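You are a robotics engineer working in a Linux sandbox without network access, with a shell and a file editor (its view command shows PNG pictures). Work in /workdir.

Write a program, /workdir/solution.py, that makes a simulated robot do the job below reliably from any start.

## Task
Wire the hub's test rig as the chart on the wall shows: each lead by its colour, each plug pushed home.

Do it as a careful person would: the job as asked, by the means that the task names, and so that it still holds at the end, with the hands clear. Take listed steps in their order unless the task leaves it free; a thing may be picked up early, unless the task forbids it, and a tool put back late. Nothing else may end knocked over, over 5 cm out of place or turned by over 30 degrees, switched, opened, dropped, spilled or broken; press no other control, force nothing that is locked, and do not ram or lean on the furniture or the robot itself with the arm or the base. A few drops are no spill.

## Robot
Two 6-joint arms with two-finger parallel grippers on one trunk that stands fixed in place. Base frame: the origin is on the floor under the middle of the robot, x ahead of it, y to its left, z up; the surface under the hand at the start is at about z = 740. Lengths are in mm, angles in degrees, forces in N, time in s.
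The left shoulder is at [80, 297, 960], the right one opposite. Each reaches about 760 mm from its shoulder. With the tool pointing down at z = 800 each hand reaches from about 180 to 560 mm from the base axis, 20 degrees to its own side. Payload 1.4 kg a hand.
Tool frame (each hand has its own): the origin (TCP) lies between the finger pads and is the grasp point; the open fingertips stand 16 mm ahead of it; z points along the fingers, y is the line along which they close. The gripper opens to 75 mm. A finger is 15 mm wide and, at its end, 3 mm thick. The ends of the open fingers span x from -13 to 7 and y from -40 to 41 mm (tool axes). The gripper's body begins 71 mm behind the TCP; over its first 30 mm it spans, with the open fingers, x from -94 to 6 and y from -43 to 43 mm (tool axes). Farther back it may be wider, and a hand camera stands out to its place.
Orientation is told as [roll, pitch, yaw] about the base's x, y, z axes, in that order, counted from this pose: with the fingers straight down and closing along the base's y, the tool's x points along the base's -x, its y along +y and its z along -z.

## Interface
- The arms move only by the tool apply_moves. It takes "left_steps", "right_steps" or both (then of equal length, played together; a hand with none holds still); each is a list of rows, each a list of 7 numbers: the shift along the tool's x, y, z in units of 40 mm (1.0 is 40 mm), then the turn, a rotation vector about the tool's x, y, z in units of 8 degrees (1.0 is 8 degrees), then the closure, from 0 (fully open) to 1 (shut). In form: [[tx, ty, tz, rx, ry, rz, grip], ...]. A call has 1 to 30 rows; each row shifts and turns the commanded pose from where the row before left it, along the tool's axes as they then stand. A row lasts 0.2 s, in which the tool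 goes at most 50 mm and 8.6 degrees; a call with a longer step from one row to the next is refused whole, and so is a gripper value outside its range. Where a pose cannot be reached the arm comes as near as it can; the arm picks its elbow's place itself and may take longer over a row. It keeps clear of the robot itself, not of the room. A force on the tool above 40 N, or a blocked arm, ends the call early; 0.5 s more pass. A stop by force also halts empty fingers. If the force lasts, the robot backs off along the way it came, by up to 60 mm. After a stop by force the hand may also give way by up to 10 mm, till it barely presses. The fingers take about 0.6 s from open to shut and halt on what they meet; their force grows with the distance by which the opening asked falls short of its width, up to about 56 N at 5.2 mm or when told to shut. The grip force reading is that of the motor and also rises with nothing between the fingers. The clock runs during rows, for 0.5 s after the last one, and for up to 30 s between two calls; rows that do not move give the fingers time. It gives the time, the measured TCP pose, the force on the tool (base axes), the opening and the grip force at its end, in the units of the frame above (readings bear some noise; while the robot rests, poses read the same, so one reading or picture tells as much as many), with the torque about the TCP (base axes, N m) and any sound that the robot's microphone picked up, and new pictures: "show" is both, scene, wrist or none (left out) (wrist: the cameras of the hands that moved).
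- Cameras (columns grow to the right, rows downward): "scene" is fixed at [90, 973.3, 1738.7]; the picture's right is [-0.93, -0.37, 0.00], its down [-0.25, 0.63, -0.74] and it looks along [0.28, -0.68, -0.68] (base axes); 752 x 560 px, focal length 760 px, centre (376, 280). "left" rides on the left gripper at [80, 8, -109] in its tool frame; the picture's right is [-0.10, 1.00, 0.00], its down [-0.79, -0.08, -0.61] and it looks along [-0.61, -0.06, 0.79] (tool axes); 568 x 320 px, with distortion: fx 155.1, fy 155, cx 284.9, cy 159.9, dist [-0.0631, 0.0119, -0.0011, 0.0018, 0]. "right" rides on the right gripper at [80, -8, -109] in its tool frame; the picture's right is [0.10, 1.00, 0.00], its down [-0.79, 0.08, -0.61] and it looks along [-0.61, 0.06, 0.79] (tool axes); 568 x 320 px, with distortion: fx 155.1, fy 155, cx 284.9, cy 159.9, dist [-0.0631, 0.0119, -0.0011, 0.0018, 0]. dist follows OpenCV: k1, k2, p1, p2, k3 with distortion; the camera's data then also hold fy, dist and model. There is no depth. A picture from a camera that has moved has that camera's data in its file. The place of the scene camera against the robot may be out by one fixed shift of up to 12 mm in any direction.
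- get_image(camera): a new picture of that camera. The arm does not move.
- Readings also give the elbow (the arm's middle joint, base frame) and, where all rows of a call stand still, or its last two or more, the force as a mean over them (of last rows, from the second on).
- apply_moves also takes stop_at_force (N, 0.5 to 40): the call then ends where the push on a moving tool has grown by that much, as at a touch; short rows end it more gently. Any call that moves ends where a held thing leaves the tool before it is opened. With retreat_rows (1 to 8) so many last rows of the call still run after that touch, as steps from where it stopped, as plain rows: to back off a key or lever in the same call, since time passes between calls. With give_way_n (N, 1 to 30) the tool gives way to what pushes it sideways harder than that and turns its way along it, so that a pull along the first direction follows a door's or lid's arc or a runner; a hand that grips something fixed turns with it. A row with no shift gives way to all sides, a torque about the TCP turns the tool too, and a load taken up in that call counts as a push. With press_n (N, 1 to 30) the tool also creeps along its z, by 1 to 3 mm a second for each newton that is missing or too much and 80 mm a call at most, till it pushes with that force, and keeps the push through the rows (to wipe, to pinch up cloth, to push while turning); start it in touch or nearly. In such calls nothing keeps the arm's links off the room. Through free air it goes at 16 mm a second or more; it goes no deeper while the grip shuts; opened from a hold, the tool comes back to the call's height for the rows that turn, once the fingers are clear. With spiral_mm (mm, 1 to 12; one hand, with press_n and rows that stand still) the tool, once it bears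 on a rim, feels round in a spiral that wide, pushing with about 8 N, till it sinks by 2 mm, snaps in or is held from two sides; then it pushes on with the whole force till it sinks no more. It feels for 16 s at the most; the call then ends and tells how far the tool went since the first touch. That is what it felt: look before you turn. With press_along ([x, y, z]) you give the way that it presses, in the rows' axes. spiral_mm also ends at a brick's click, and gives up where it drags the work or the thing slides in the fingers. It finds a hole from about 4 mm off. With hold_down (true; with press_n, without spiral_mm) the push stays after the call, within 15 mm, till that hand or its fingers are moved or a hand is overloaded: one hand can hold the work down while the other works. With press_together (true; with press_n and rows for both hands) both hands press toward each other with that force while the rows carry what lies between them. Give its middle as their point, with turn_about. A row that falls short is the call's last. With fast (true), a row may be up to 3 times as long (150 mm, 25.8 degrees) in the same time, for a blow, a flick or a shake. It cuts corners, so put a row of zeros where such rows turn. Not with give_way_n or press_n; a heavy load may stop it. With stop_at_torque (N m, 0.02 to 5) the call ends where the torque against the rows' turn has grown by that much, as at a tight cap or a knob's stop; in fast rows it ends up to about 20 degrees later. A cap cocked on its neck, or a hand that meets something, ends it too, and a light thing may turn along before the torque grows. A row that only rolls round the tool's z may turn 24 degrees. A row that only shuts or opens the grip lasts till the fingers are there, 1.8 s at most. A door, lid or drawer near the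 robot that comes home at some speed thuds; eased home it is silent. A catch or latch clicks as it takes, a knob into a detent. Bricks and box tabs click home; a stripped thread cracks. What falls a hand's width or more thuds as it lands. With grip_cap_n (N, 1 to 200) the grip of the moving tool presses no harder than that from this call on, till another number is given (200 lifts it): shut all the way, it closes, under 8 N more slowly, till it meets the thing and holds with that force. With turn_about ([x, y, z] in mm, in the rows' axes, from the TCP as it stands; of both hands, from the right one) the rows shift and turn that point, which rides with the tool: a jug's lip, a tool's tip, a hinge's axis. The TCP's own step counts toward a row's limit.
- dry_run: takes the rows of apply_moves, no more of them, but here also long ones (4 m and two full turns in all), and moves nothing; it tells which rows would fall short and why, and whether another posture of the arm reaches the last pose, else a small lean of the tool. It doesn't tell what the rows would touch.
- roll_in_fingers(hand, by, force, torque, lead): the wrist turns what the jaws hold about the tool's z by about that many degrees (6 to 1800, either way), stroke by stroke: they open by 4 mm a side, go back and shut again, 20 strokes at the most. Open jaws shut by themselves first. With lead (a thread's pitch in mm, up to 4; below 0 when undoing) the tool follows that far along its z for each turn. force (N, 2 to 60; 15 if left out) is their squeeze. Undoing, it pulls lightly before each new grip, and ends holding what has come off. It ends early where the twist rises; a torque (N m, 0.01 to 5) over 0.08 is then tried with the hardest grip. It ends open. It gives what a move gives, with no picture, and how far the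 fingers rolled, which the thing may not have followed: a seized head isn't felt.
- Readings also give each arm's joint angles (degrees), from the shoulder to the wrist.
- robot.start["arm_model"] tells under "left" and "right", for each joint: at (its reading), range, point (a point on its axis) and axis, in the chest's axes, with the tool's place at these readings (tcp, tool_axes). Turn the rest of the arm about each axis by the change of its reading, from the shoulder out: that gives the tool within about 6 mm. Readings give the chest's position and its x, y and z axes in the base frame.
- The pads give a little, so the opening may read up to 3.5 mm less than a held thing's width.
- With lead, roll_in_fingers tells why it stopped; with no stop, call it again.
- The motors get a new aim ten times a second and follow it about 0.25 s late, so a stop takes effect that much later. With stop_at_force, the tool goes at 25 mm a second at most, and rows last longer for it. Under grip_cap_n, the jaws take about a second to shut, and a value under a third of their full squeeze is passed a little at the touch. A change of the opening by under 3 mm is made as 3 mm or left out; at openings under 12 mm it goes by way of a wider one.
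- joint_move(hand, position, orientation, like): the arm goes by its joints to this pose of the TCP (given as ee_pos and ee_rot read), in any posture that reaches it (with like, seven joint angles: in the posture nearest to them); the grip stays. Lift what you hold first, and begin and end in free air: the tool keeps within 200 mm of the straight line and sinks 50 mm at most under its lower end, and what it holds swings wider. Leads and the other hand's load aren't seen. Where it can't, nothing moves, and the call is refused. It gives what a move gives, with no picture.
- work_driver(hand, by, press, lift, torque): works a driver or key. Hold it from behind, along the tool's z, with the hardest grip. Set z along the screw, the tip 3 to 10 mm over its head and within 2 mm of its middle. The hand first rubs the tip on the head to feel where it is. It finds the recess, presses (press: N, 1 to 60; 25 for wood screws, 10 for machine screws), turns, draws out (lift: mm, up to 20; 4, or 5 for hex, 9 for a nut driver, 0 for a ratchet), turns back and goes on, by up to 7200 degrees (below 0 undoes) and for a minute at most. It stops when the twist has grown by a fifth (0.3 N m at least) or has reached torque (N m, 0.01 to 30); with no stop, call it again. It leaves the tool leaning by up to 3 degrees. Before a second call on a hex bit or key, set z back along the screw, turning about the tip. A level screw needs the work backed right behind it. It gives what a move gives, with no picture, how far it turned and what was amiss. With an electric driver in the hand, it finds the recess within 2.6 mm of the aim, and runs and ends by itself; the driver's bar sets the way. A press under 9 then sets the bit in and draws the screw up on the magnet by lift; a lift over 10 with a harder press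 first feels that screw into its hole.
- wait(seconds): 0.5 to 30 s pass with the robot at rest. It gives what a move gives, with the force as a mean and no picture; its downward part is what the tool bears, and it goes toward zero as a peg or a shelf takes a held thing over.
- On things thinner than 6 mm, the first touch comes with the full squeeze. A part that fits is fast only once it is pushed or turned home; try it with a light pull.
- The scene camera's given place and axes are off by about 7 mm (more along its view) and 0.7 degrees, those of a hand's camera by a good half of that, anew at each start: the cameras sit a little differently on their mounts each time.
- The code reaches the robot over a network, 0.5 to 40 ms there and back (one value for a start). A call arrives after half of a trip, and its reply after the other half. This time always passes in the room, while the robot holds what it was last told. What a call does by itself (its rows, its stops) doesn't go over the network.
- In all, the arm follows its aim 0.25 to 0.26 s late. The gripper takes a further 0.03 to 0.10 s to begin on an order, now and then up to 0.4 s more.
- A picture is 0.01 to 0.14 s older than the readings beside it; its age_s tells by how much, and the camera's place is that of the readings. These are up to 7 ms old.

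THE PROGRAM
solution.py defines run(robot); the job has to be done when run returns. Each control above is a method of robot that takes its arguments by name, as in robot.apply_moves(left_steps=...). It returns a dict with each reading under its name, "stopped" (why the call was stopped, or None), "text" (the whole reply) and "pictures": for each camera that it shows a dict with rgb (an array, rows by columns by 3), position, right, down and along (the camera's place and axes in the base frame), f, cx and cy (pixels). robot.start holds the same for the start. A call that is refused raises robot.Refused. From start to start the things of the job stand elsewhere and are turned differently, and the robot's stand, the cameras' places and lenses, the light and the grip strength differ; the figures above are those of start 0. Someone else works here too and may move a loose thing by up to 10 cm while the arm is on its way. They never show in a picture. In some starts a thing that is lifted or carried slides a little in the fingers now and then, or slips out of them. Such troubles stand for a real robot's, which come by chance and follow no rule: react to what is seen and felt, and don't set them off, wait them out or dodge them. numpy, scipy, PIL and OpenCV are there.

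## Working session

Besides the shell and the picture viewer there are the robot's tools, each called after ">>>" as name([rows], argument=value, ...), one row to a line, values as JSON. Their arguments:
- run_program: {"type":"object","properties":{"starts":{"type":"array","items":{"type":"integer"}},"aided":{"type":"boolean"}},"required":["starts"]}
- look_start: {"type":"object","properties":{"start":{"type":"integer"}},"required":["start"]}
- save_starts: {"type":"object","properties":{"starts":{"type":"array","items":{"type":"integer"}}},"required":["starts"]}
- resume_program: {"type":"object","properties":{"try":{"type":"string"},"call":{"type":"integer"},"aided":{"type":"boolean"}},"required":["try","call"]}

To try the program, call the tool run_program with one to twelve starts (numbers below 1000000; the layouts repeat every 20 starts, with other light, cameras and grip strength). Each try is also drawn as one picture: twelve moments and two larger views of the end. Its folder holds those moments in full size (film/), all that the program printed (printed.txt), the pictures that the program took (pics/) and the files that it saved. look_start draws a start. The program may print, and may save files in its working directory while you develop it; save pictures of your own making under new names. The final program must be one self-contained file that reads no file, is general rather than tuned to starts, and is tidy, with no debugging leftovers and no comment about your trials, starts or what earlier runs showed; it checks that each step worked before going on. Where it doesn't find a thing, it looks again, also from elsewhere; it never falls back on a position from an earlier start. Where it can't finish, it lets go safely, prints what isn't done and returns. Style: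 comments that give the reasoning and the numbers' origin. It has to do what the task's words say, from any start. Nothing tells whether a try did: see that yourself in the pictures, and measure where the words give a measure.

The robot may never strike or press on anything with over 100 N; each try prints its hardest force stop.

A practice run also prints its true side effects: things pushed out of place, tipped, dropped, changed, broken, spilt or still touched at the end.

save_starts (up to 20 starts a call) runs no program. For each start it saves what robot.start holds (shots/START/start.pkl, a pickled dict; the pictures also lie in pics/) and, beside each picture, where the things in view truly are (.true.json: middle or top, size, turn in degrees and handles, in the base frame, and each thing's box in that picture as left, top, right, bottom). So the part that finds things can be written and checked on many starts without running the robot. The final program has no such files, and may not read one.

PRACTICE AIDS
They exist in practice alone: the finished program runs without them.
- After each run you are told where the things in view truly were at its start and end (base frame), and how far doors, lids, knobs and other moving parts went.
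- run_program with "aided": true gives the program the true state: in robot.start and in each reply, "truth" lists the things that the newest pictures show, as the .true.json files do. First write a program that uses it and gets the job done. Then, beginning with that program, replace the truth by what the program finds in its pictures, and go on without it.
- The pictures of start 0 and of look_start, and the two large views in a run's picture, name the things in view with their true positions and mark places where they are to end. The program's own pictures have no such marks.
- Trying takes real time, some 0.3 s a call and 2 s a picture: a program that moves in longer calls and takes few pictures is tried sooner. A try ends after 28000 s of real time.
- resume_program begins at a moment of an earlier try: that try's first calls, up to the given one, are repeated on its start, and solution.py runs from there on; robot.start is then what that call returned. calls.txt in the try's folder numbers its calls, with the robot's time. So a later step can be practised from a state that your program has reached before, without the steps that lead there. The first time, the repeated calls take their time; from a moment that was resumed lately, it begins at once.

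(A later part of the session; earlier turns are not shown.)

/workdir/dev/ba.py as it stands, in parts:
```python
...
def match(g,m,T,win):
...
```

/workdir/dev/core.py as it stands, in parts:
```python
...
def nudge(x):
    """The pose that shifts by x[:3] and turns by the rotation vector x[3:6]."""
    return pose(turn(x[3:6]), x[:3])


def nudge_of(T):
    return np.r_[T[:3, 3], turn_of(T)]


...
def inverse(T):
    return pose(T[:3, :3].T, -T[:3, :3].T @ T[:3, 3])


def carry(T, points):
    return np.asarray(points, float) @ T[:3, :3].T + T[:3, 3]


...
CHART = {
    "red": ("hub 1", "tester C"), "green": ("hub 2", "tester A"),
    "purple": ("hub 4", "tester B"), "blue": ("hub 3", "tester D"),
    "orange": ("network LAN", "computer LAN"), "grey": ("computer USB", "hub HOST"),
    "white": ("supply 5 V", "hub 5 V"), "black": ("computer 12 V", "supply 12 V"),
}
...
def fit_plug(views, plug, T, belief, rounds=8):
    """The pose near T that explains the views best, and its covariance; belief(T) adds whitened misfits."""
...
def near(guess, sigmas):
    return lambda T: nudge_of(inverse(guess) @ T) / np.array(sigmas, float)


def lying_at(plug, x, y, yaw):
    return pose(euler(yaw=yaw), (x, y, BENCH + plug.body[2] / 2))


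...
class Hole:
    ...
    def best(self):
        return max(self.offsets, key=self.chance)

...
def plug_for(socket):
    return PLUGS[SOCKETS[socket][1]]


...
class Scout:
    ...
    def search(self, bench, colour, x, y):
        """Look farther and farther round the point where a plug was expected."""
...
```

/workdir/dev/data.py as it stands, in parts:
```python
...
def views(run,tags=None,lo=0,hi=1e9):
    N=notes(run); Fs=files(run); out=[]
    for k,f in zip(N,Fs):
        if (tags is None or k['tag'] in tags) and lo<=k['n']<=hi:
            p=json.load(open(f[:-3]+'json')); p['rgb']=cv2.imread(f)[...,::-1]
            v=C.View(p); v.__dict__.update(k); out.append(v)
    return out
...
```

View /workdir/dev/b.png

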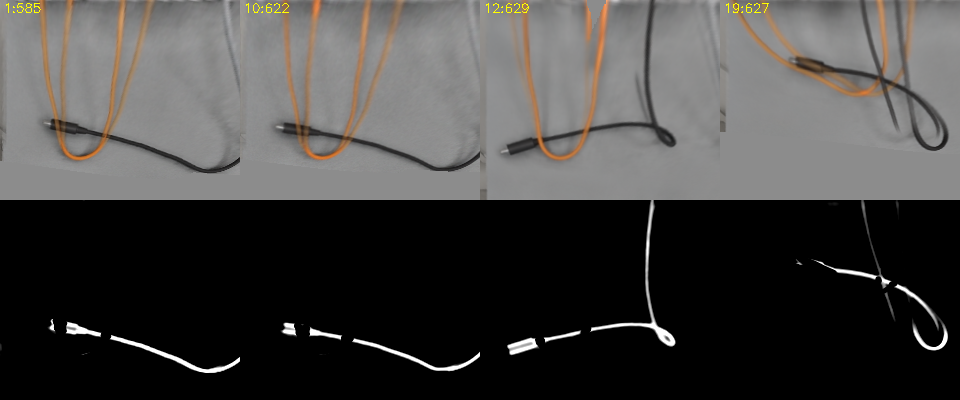

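View /workdir/dev/a.png

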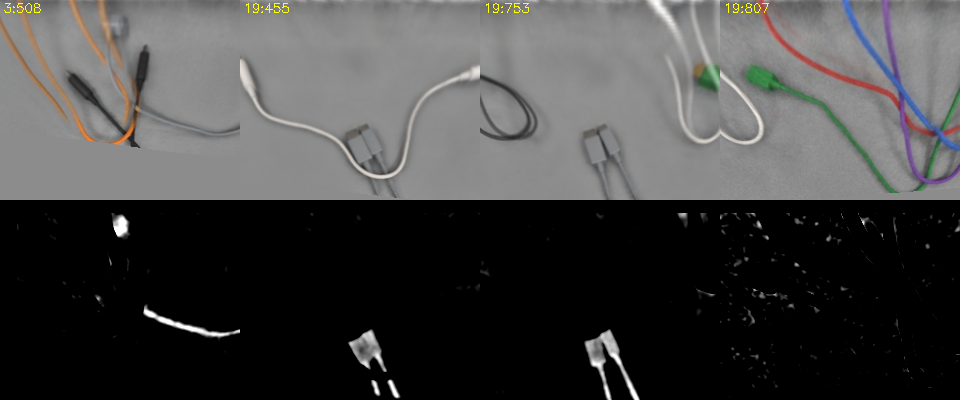

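```bash
cd /workdir/dev; cat > free.py <<'EOF'
from data import *
import re,time
KC={n:c for c,ss in C.CHART.items() for n in ss}
batch=sys.argv[1]
for s in sys.argv[2:]:
    run=f'{batch}_start{s}'; L=open(f'/workdir/runs/{run}/out.txt').read().split('\n')
    V=views(run,['hover','above'])
    for i,l in enumerate(L):
        m=re.match(r'(\d+) SIGHT (.*?) \(\(\[(.*?)\] (\S+)',l)
        if not m: continue
        n=int(m[1]); pl=np.array(m[3].split(),float); plug=C.plug_for(m[2])
        vs=[v for v in V if n-3<=v.n<=n and v.tag=='hover']
        nxt=[x for x in L[i+1:i+8]]
        nxt=nxt[:min([k for k,x in enumerate(nxt) if 'SIGHT' in x]+[99])]
        g=[x.split()[3] for x in nxt if ' shut ' in x]
        if not g or not vs: continue
        t=time.time(); start=C.lying_at(plug,*pl); best=[]
        for roll in (0,):
            T0=start@C.nudge([0,0,0,roll,0,0])
            T,d,P=C.fit_plug(vs,plug,T0,C.near(T0,(10,10,8,0.3 if plug.round else 25,15,10)),12)
            best.append((np.mean([np.linalg.slogdet(p.scatter)[1] for p in P] or [99]),T))
        r,T=min(best,key=lambda b:b[0]); mid=C.carry(T,[C.BODY,0,0]); x=C.nudge_of(C.inverse(start)@T)
        tr=[t for t in vs[-1].truth or [] if KC[m[2]] in t['name'] and 'plug' in t['name']]; tt=''
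        if tr:
            P=C.carry(vs[-1].rig,mid); t_=min(tr,key=lambda t:np.linalg.norm(np.array(t['centre'])-P))
            if np.linalg.norm(np.array(t_['centre'])-P)<25: tt=f"T z{t_['centre'][2]-740-plug.body[2]/2:.1f} p{90-t_['tilt']}"
        print(f"{s}:{n} {m[2]:13s} rest {float(m[4]):.1f}>{r:.1f} h{mid[2]-C.BENCH-plug.body[2]/2:5.1f} dx{x[0]:5.1f} r{x[3]:4.0f} p{x[4]:4.0f} g{float(g[0])+.9-plug.body[1]:.1f} {tt} {time.time()-t:.2f}")
EOF
timeout 570 python free.py 019 3 8 17 18 > /tmp/free.txt; awk '{print}' /tmp/free.txt | cut -c1-90
```

```text
3:38 tester A      rest 7.0>6.9 h -1.2 dx  0.4 r   6 p  -3 g-0.1 T z-0.1 p0 0.27
3:51 tester C      rest 8.1>7.9 h -1.1 dx  0.4 r   2 p  -1 g-0.1  0.27
3:85 hub 1         rest 7.8>7.8 h -0.0 dx  0.0 r  -1 p  -3 g0.0  0.22
3:108 tester A      rest 7.1>7.1 h -0.8 dx  0.2 r   7 p  -3 g-0.1 T z-0.1 p0 0.19
3:137 hub 2         rest 7.8>7.3 h  0.5 dx -0.2 r  -1 p  -3 g0.0 T z0.2 p0 0.27
3:175 hub 2         rest 7.1>6.9 h -1.1 dx  0.2 r   2 p  -5 g0.0 T z0.2 p0 0.26
3:206 hub 4         rest 9.8>9.4 h -0.4 dx  0.2 r   1 p   0 g0.0  0.29
3:229 tester B      rest 7.2>7.2 h -0.5 dx -0.0 r   2 p   4 g-0.1  0.25
3:259 hub 3         rest 8.0>7.8 h -0.6 dx  0.4 r  -3 p   0 g0.0  0.10
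3:281 tester D      rest 8.1>8.2 h -1.4 dx -0.1 r   4 p   6 g-0.1  0.19
3:311 computer 12 V rest 5.9>5.9 h -1.5 dx  0.7 r   0 p  -1 g-0.4 T z0.2 p0 0.13
3:324 computer 12 V rest 5.9>5.9 h -2.3 dx  0.7 r  -0 p  -3 g-0.1 T z0.2 p0 0.30
3:337 supply 12 V   rest 5.5>5.4 h -1.1 dx  0.4 r  -0 p  -2 g-0.1 T z0.2 p0 0.20
3:354 computer 12 V rest 6.2>6.0 h -0.3 dx  0.1 r  -0 p  -4 g-0.1 T z0.2 p0 0.37
3:371 network LAN   rest 9.9>9.5 h -1.7 dx  0.6 r  -0 p  -1 g0.0 T z0.1 p0 0.22
3:395 computer LAN  rest 8.5>8.3 h -0.3 dx  0.1 r   2 p  -1 g0.0 T z0.1 p0 0.07
3:421 computer LAN  rest 10.2>9.9 h -0.2 dx  0.5 r  -2 p   3 g0.0 T z1.1 p5 0.17
3:446 supply 5 V    rest 5.7>5.6 h  1.1 dx -0.7 r   0 p  -1 g-0.2 T z0.2 p0 0.16
3:459 hub HOST      rest 5.1>5.0 h -0.5 dx  0.3 r  -4 p  -3 g-0.1 T z-0.1 p0 0.26
3:540 supply 5 V    rest 5.2>5.2 h  0.6 dx -0.4 r   0 p  -2 g-0.4 T z0.2 p0 0.25
3:563 hub 5 V       rest 5.4>5.3 h  0.2 dx -0.1 r   0 p  -1 g-0.4 T z0.2 p0 0.18
3:590 supply 12 V   rest 8.5>8.5 h -1.1 dx  0.5 r  -0 p   0 g-0.1 T z0.2 p0 0.17
3:613 computer 12 V rest 8.2>8.2 h  0.8 dx -0.0 r  -0 p  -2 g-0.1 T z0.2 p0 0.24
3:655 tester C      rest 14.3>13.9 h -1.6 dx  0.8 r  -2 p   0 g-0.3  0.23
3:682 hub 1         rest 10.4>10.5 h  0.2 dx -0.5 r  -5 p  -4 g-14.7  0.20
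3:697 hub 1         rest 12.1>12.1 h -0.1 dx  0.2 r  -1 p  -4 g-14.7  0.20
3:716 hub 1         rest 9.3>8.6 h  4.4 dx -1.1 r  -7 p  11 g0.5  0.31
3:737 hub 1         rest 9.8>9.6 h  7.2 dx -3.2 r  -4 p  12 g0.3  0.25
3:779 hub 1         rest 9.7>9.5 h  5.5 dx -1.6 r  -1 p   9 g13.1  0.27
3:790 hub 1         rest 10.3>9.4 h  2.1 dx -0.7 r -10 p   8 g0.3  0.25
8:38 hub 4         rest 7.6>7.6 h -0.9 dx  0.3 r   0 p  -1 g0.1  0.13
8:55 hub 2         rest 7.1>7.1 h -0.5 dx -0.0 r  -1 p  -2 g0.1 T z0.2 p0 0.13
8:68 tester A      rest 7.7>7.8 h -0.8 dx  0.1 r   1 p  -2 g-0.3 T z-0.1 p0 0.24
8:85 tester C      rest 8.6>8.8 h  0.1 dx -0.1 r   0 p  -3 g0.0  0.23
8:108 hub 1         rest 8.1>8.1 h  0.1 dx -0.0 r  -2 p  -1 g0.1  0.28
8:132 tester A      rest 7.6>7.6 h -0.8 dx  0.2 r   4 p  -2 g0.0 T z-0.1 p0 0.13
8:158 hub 2         rest 7.5>7.7 h  0.5 dx -0.2 r  -0 p  -4 g0.1 T z0.2 p0 0.19
8:186 hub 4         rest 13.6>12.6 h -2.2 dx  0.3 r  -8 p   7 g13.1  0.25
8:196 hub 4         rest 13.0>15.0 h -2.3 dx  0.8 r -40 p   7 g5.3  0.25
8:206 hub 4         rest 10.3>9.8 h  0.1 dx  0.0 r  -1 p   1 g0.1  0.17
8:270 tester B      rest 10.6>10.3 h  0.3 dx -0.5 r  -8 p  -4 g0.0  0.21
8:311 hub 4         rest 10.6>10.1 h  3.7 dx -1.3 r -14 p   4 g1.5  0.28
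8:323 hub 4         rest 9.6>7.7 h  3.4 dx -1.0 r -23 p   6 g1.0  0.30
8:335 hub 4         rest 9.8>7.8 h  3.9 dx  0.1 r -18 p   6 g1.8  0.30
8:347 hub 4         rest 10.6>8.8 h  4.1 dx  0.1 r -17 p   6 g1.8  0.28
8:361 hub 4         rest 11.1>9.8 h  3.2 dx -1.0 r -21 p   3 g-13.5  0.28
8:374 hub 3         rest 7.9>7.9 h -0.6 dx  0.1 r  -0 p  -1 g0.1  0.08
8:397 tester D      rest 8.3>8.5 h -0.7 dx -0.3 r   5 p   8 g-0.3  0.25
8:426 network LAN   rest 10.8>10.6 h  0.6 dx -0.1 r  12 p   2 g0.0 T z2.1 p3 0.17
8:454 network LAN   rest 8.5>8.5 h -1.0 dx  0.4 r  -0 p  -1 g0.0 T z0.1 p0 0.18
8:481 computer LAN  rest 9.1>8.8 h -0.8 dx -0.0 r   8 p   1 g0.0 T z0.1 p0 0.28
8:514 supply 5 V    rest 5.0>5.1 h  0.5 dx -1.3 r  -0 p  -5 g0.0 T z0.2 p0 0.18
8:531 hub HOST      rest 4.3>4.0 h -1.0 dx  0.7 r   4 p  -3 g0.0 T z-0.1 p0 0.19
8:552 computer USB  rest 4.5>4.5 h -1.3 dx  0.8 r   2 p  -3 g0.1 T z0.2 p0 0.15
8:574 supply 5 V    rest 4.4>4.3 h  0.5 dx -0.3 r   0 p  -1 g-0.3 T z0.2 p0 0.15
8:598 hub 5 V       rest 4.9>4.5 h  0.4 dx -0.3 r   0 p  -2 g-0.3 T z0.2 p0 0.14
8:623 supply 12 V   rest 4.8>5.2 h -3.3 dx -1.7 r   0 p -11 g-7.3 T z0.2 p0 0.23
8:636 supply 12 V   rest 4.5>4.6 h -1.2 dx  0.5 r  -0 p  -1 g-0.3 T z0.2 p0 0.26
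8:660 computer 12 V rest 7.6>7.7 h -1.4 dx -0.7 r   0 p  -9 g0.0 T z0.2 p0 0.26
8:699 hub 4         rest 10.3>9.9 h  1.8 dx -0.5 r  -1 p   6 g-14.7  0.22
8:714 hub 4         rest 9.9>8.1 h  3.9 dx -0.2 r -25 p   7 g1.0  0.32
8:728 hub 4         rest 10.2>8.1 h  3.4 dx -0.8 r -15 p   7 g-14.7  0.28
8:741 hub 4         rest 9.5>7.9 h  4.0 dx -0.9 r -21 p   8 g0.4  0.31
17:38 tester D      rest 8.8>8.9 h -0.2 dx -0.3 r   5 p  -3 g0.0  0.21
17:55 hub 3         rest 8.5>8.4 h -0.5 dx  0.1 r   1 p  -1 g0.1  0.11
17:68 tester A      rest 12.1>12.0 h -0.6 dx  0.2 r   1 p  -1 g0.0 T z-0.1 p0 0.11
17:81 tester C      rest 8.7>8.6 h -1.2 dx  1.1 r   2 p  -1 g-0.4  0.20
17:104 hub 1         rest 8.7>8.8 h -0.3 dx -0.1 r   3 p  -3 g0.1  0.20
17:129 tester A      rest 7.9>7.6 h -1.3 dx  0.4 r   5 p  -3 g-0.4 T z-0.1 p0 0.12
17:153 hub 2         rest 7.4>7.5 h -0.1 dx -0.0 r   1 p  -2 g0.1 T z0.2 p0 0.24
17:176 hub 4         rest 8.4>8.4 h -0.7 dx -0.0 r   2 p  -4 g0.1  0.19
17:209 tester B      rest 13.1>13.1 h -0.5 dx  0.1 r  -2 p   4 g-11.3  0.19
17:222 tester B      rest 12.8>12.7 h -1.3 dx  0.6 r   3 p   9 g-0.4  0.26
17:249 hub 3         rest 8.4>8.5 h  1.1 dx -0.7 r   0 p  12 g0.1  0.12
17:278 tester D      rest 12.3>10.9 h  4.5 dx -1.3 r  10 p  25 g0.0  0.23
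17:291 tester D      rest 8.8>8.3 h  2.0 dx -1.3 r  15 p  24 g-0.4  0.23
17:334 tester D      rest 9.0>8.3 h  1.5 dx -0.5 r  27 p   6 g1.6  0.23
17:346 tester D      rest 8.9>8.4 h  0.9 dx -0.2 r  20 p   6 g-9.7  0.24
17:359 tester D      rest 9.3>8.4 h  3.3 dx -1.4 r  25 p  12 g1.6  0.23
17:371 tester D      rest 8.9>8.2 h  2.7 dx -1.0 r  22 p  12 g-11.3  0.23
17:388 tester D      rest 8.6>8.3 h -0.3 dx -0.6 r  10 p  15 g-0.4  0.25
17:460 tester D      rest 8.9>8.5 h  1.7 dx -1.0 r  32 p  -2 g-5.1  0.22
17:473 tester D      rest 9.0>8.4 h  2.7 dx -1.0 r  28 p  -1 g1.2  0.25
17:484 computer 12 V rest 5.9>6.0 h -0.6 dx  0.0 r   0 p  -2 g-0.1 T z0.2 p0 0.29
17:497 network LAN   rest 9.7>9.8 h -1.0 dx  0.4 r   2 p   0 g0.1 T z0.1 p0 0.11
17:534 computer LAN  rest 9.7>9.4 h -0.7 dx  0.2 r   6 p   0 g0.1 T z0.1 p0 0.26
17:571 computer LAN  rest 9.0>9.0 h -1.0 dx  0.5 r   3 p  -3 g0.1 T z0.1 p0 0.17
17:597 computer LAN  rest 8.9>8.8 h -0.8 dx  0.3 r   4 p  -2 g0.1 T z0.1 p0 0.19
17:632 computer LAN  rest 9.0>8.9 h -0.9 dx  0.4 r   2 p  -3 g0.1 T z0.1 p0 0.19
17:668 hub 5 V       rest 5.4>5.5 h  0.7 dx -0.7 r  -0 p  -3 g-0.5 T z0.2 p0 0.10
17:681 supply 5 V    rest 5.5>5.6 h -0.2 dx -0.9 r  -0 p  -7 g-0.5 T z0.2 p0 0.23
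17:694 hub HOST      rest 5.0>5.0 h -0.5 dx  0.2 r   3 p  -4 g-0.4 T z-0.1 p0 0.18
17:725 computer USB  rest 5.1>5.0 h -0.8 dx  0.4 r   1 p  -2 g0.1 T z0.2 p0 0.26
17:748 supply 5 V    rest 5.2>5.3 h  0.4 dx -0.6 r   0 p  -3 g-0.5 T z0.2 p0 0.24
18:44 hub 1         rest 6.6>6.6 h -0.5 dx  0.0 r   1 p  -2 g0.3 T z0.2 p0 0.29
18:69 tester C      rest 7.3>7.4 h -0.2 dx -0.2 r   5 p  -3 g-0.1 T z-0.1 p0 0.22
18:93 tester A      rest 7.8>7.7 h -0.9 dx  0.3 r  10 p  -1 g-0.1 T z-0.1 p0 0.26
18:126 hub 2         rest 10.2>10.1 h  1.4 dx -0.4 r   1 p   4 g12.5 T z2.2 p7 0.14
18:136 hub 2         rest 10.2>10.0 h  0.9 dx -0.2 r   1 p   4 g-12.4 T z2.2 p7 0.28
18:149 hub 2         rest 9.3>8.5 h  6.2 dx -1.2 r   1 p  12 g0.3 T z5.2 p19 0.24
18:174 hub 2         rest 11.2>9.8 h  7.7 dx -5.4 r  17 p  -4 g1.2 T z8.2 p-3 0.25
18:186 hub 2         rest 11.9>10.4 h  6.8 dx -3.8 r  19 p  -3 g1.3 T z7.2 p-1 0.26
18:198 hub 2         rest 11.8>10.4 h  6.6 dx -3.6 r  20 p  -2 g-13.1 T z7.2 p-1 0.25
18:211 hub 2         rest 8.4>8.7 h  0.9 dx -0.4 r   3 p  -5 g0.1 T z1.2 p2 0.26
18:295 tester B      rest 13.0>12.7 h  5.5 dx -2.9 r   7 p   3 g3.7  0.26
18:327 tester B      rest 9.2>8.8 h -1.2 dx  0.0 r   5 p   6 g-0.1  0.21
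18:340 tester B      rest 6.5>6.5 h -0.7 dx  0.1 r   2 p   1 g-0.1  0.24
18:362 hub 3         rest 7.4>7.5 h -0.1 dx  0.0 r   1 p   1 g0.1  0.29
18:390 tester D      rest 7.7>7.6 h -1.1 dx  0.1 r   9 p   4 g-0.1  0.25
18:425 computer 12 V rest 5.5>5.6 h -0.5 dx  0.0 r  -0 p  -2 g-0.2 T z0.2 p0 0.28
18:438 computer 12 V rest 5.5>5.4 h -1.3 dx  0.4 r  -0 p  -3 g-0.1 T z0.2 p0 0.29
18:451 computer 12 V rest 5.6>5.5 h -1.3 dx  0.4 r   0 p  -5 g-0.1 T z0.2 p0 0.22
18:468 network LAN   rest 10.3>10.1 h -0.7 dx  0.1 r  -2 p  -2 g-0.1 T z0.1 p0 0.30
18:483 network LAN   rest 9.6>9.5 h -1.0 dx  0.6 r  -0 p  -0 g-0.1 T z0.1 p0 0.12
18:510 network LAN   rest 9.3>9.2 h -1.2 dx  0.5 r  -2 p  -2 g-0.1 T z0.1 p0 0.19
18:539 network LAN   rest 9.3>9.2 h -1.0 dx  0.4 r  -2 p  -2 g-0.1 T z0.1 p0 0.13
18:564 network LAN   rest 9.4>9.2 h -1.1 dx  0.4 r  -1 p  -2 g-0.1 T z0.1 p0 0.19
18:602 network LAN   rest 14.8>14.4 h -0.4 dx  1.8 r  37 p   4 g-11.9  0.29
18:629 computer LAN  rest 12.1>10.6 h  4.1 dx -1.6 r  18 p  16 g0.5 T z5.1 p14 0.28
18:734 computer LAN  rest 10.6>10.5 h -0.9 dx  0.4 r   7 p  -1 g-0.1 T z0.1 p0 0.27
```

```bash
cd /workdir/dev; for k in round network wide narrow; do python pushes.py 019 $k 1 3 4 5 8 10 12 14 15 17 18 19 > /tmp/p_$k.txt; done; python - <<'EOF'
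import re,numpy as np
for k in 'round network wide narrow'.split():
    rows=[]
    for l in open(f'/tmp/p_{k}.txt'):
        m=re.search(r'pr (\S+),(\S+),(\S+) r(\S+),(\S+),(\S+)(?: T\(x\d+ z(\S+) y(\S+) p(\S+)\))?',l)
        if m: rows.append((l[0]=='D' and l.count('pu ')==1,float(m[5]),float(m[9]) if m[9] else np.nan,float(m[3])))
    a=np.array(rows,float); ok=a[:,0]>0
    print(k,len(a),'first push ok',ok.sum(),'tool pitch',a[:,1].mean().round(1),a[:,1].std().round(1),'inhand',np.nanmedian(a[:,2]-a[:,1]),np.nanstd(a[:,2]-a[:,1]).round(1))
    print('  ok  ',sorted(a[ok,2][~np.isnan(a[ok,2])].astype(int).tolist())); print('  fail',sorted(a[~ok,2][~np.isnan(a[~ok,2])].astype(int).tolist()))
    print('  inhand',sorted((a[:,2]-a[:,1])[~np.isnan(a[:,2])].astype(int).tolist()))
EOF
```

```text
round 40 first push ok 34 tool pitch -0.6 1.2 inhand -1.0 1.3
  ok   [-3, -3, -3, -2, -2, -2, -2, -2, -2, -2, -2, -2, -1, -1, -1, -1, -1, -1, -1, -1, -1, 0, 0, 0, 0, 0, 0, 1, 1, 1, 1, 1, 1, 2]
  fail [-7, -5, -5, -4, -4, -4]
  inhand [-3, -3, -3, -3, -3, -3, -2, -2, -2, -2, -1, -1, -1, -1, -1, -1, -1, -1, -1, -1, -1, -1, -1, -1, 0, 0, 0, 0, 0, 0, 0, 0, 0, 1, 1, 1, 1, 1, 1, 1]
network 35 first push ok 19 tool pitch -0.6 1.5 inhand 0.0 2.5
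  ok   [-2, -2, -1, -1, -1, -1, -1, 0, 0, 0, 0, 0, 1, 1, 1, 1, 2, 2, 3]
  fail [-5, -3, -3, -3, -2, -2, -2, -2, -2, -2, -2, -2, -2, 4, 5, 14]
  inhand [-2, -1, -1, -1, -1, -1, -1, -1, -1, -1, -1, 0, 0, 0, 0, 0, 0, 0, 0, 0, 0, 0, 0, 0, 0, 0, 0, 1, 1, 1, 1, 2, 4, 4, 13]
wide 64 first push ok 56 tool pitch -0.6 0.9 inhand 0.0 0.8
  ok   [-4, -3, -3, -3, -1, -1, -1, -1, -1, -1, -1, -1, -1, -1, 0, 0, 0, 0, 0, 0, 1, 2]
  fail [-2, -1]
  inhand [-2, -1, -1, -1, -1, 0, 0, 0, 0, 0, 0, 0, 0, 0, 0, 0, 0, 0, 0, 0, 0, 1, 1, 2]
narrow 60 first push ok 58 tool pitch 0.6 1.5 inhand -1.0 1.0
  ok   [-3, -2, -2, -2, -2, -1, -1, -1, -1, -1, -1, 0, 0, 0, 0, 0, 1, 1, 1, 1, 1, 2, 2]
  fail []
  inhand [-3, -3, -2, -2, -2, -1, -1, -1, -1, -1, -1, -1, -1, -1, 0, 0, 0, 0, 0, 0, 0, 0, 1]
```

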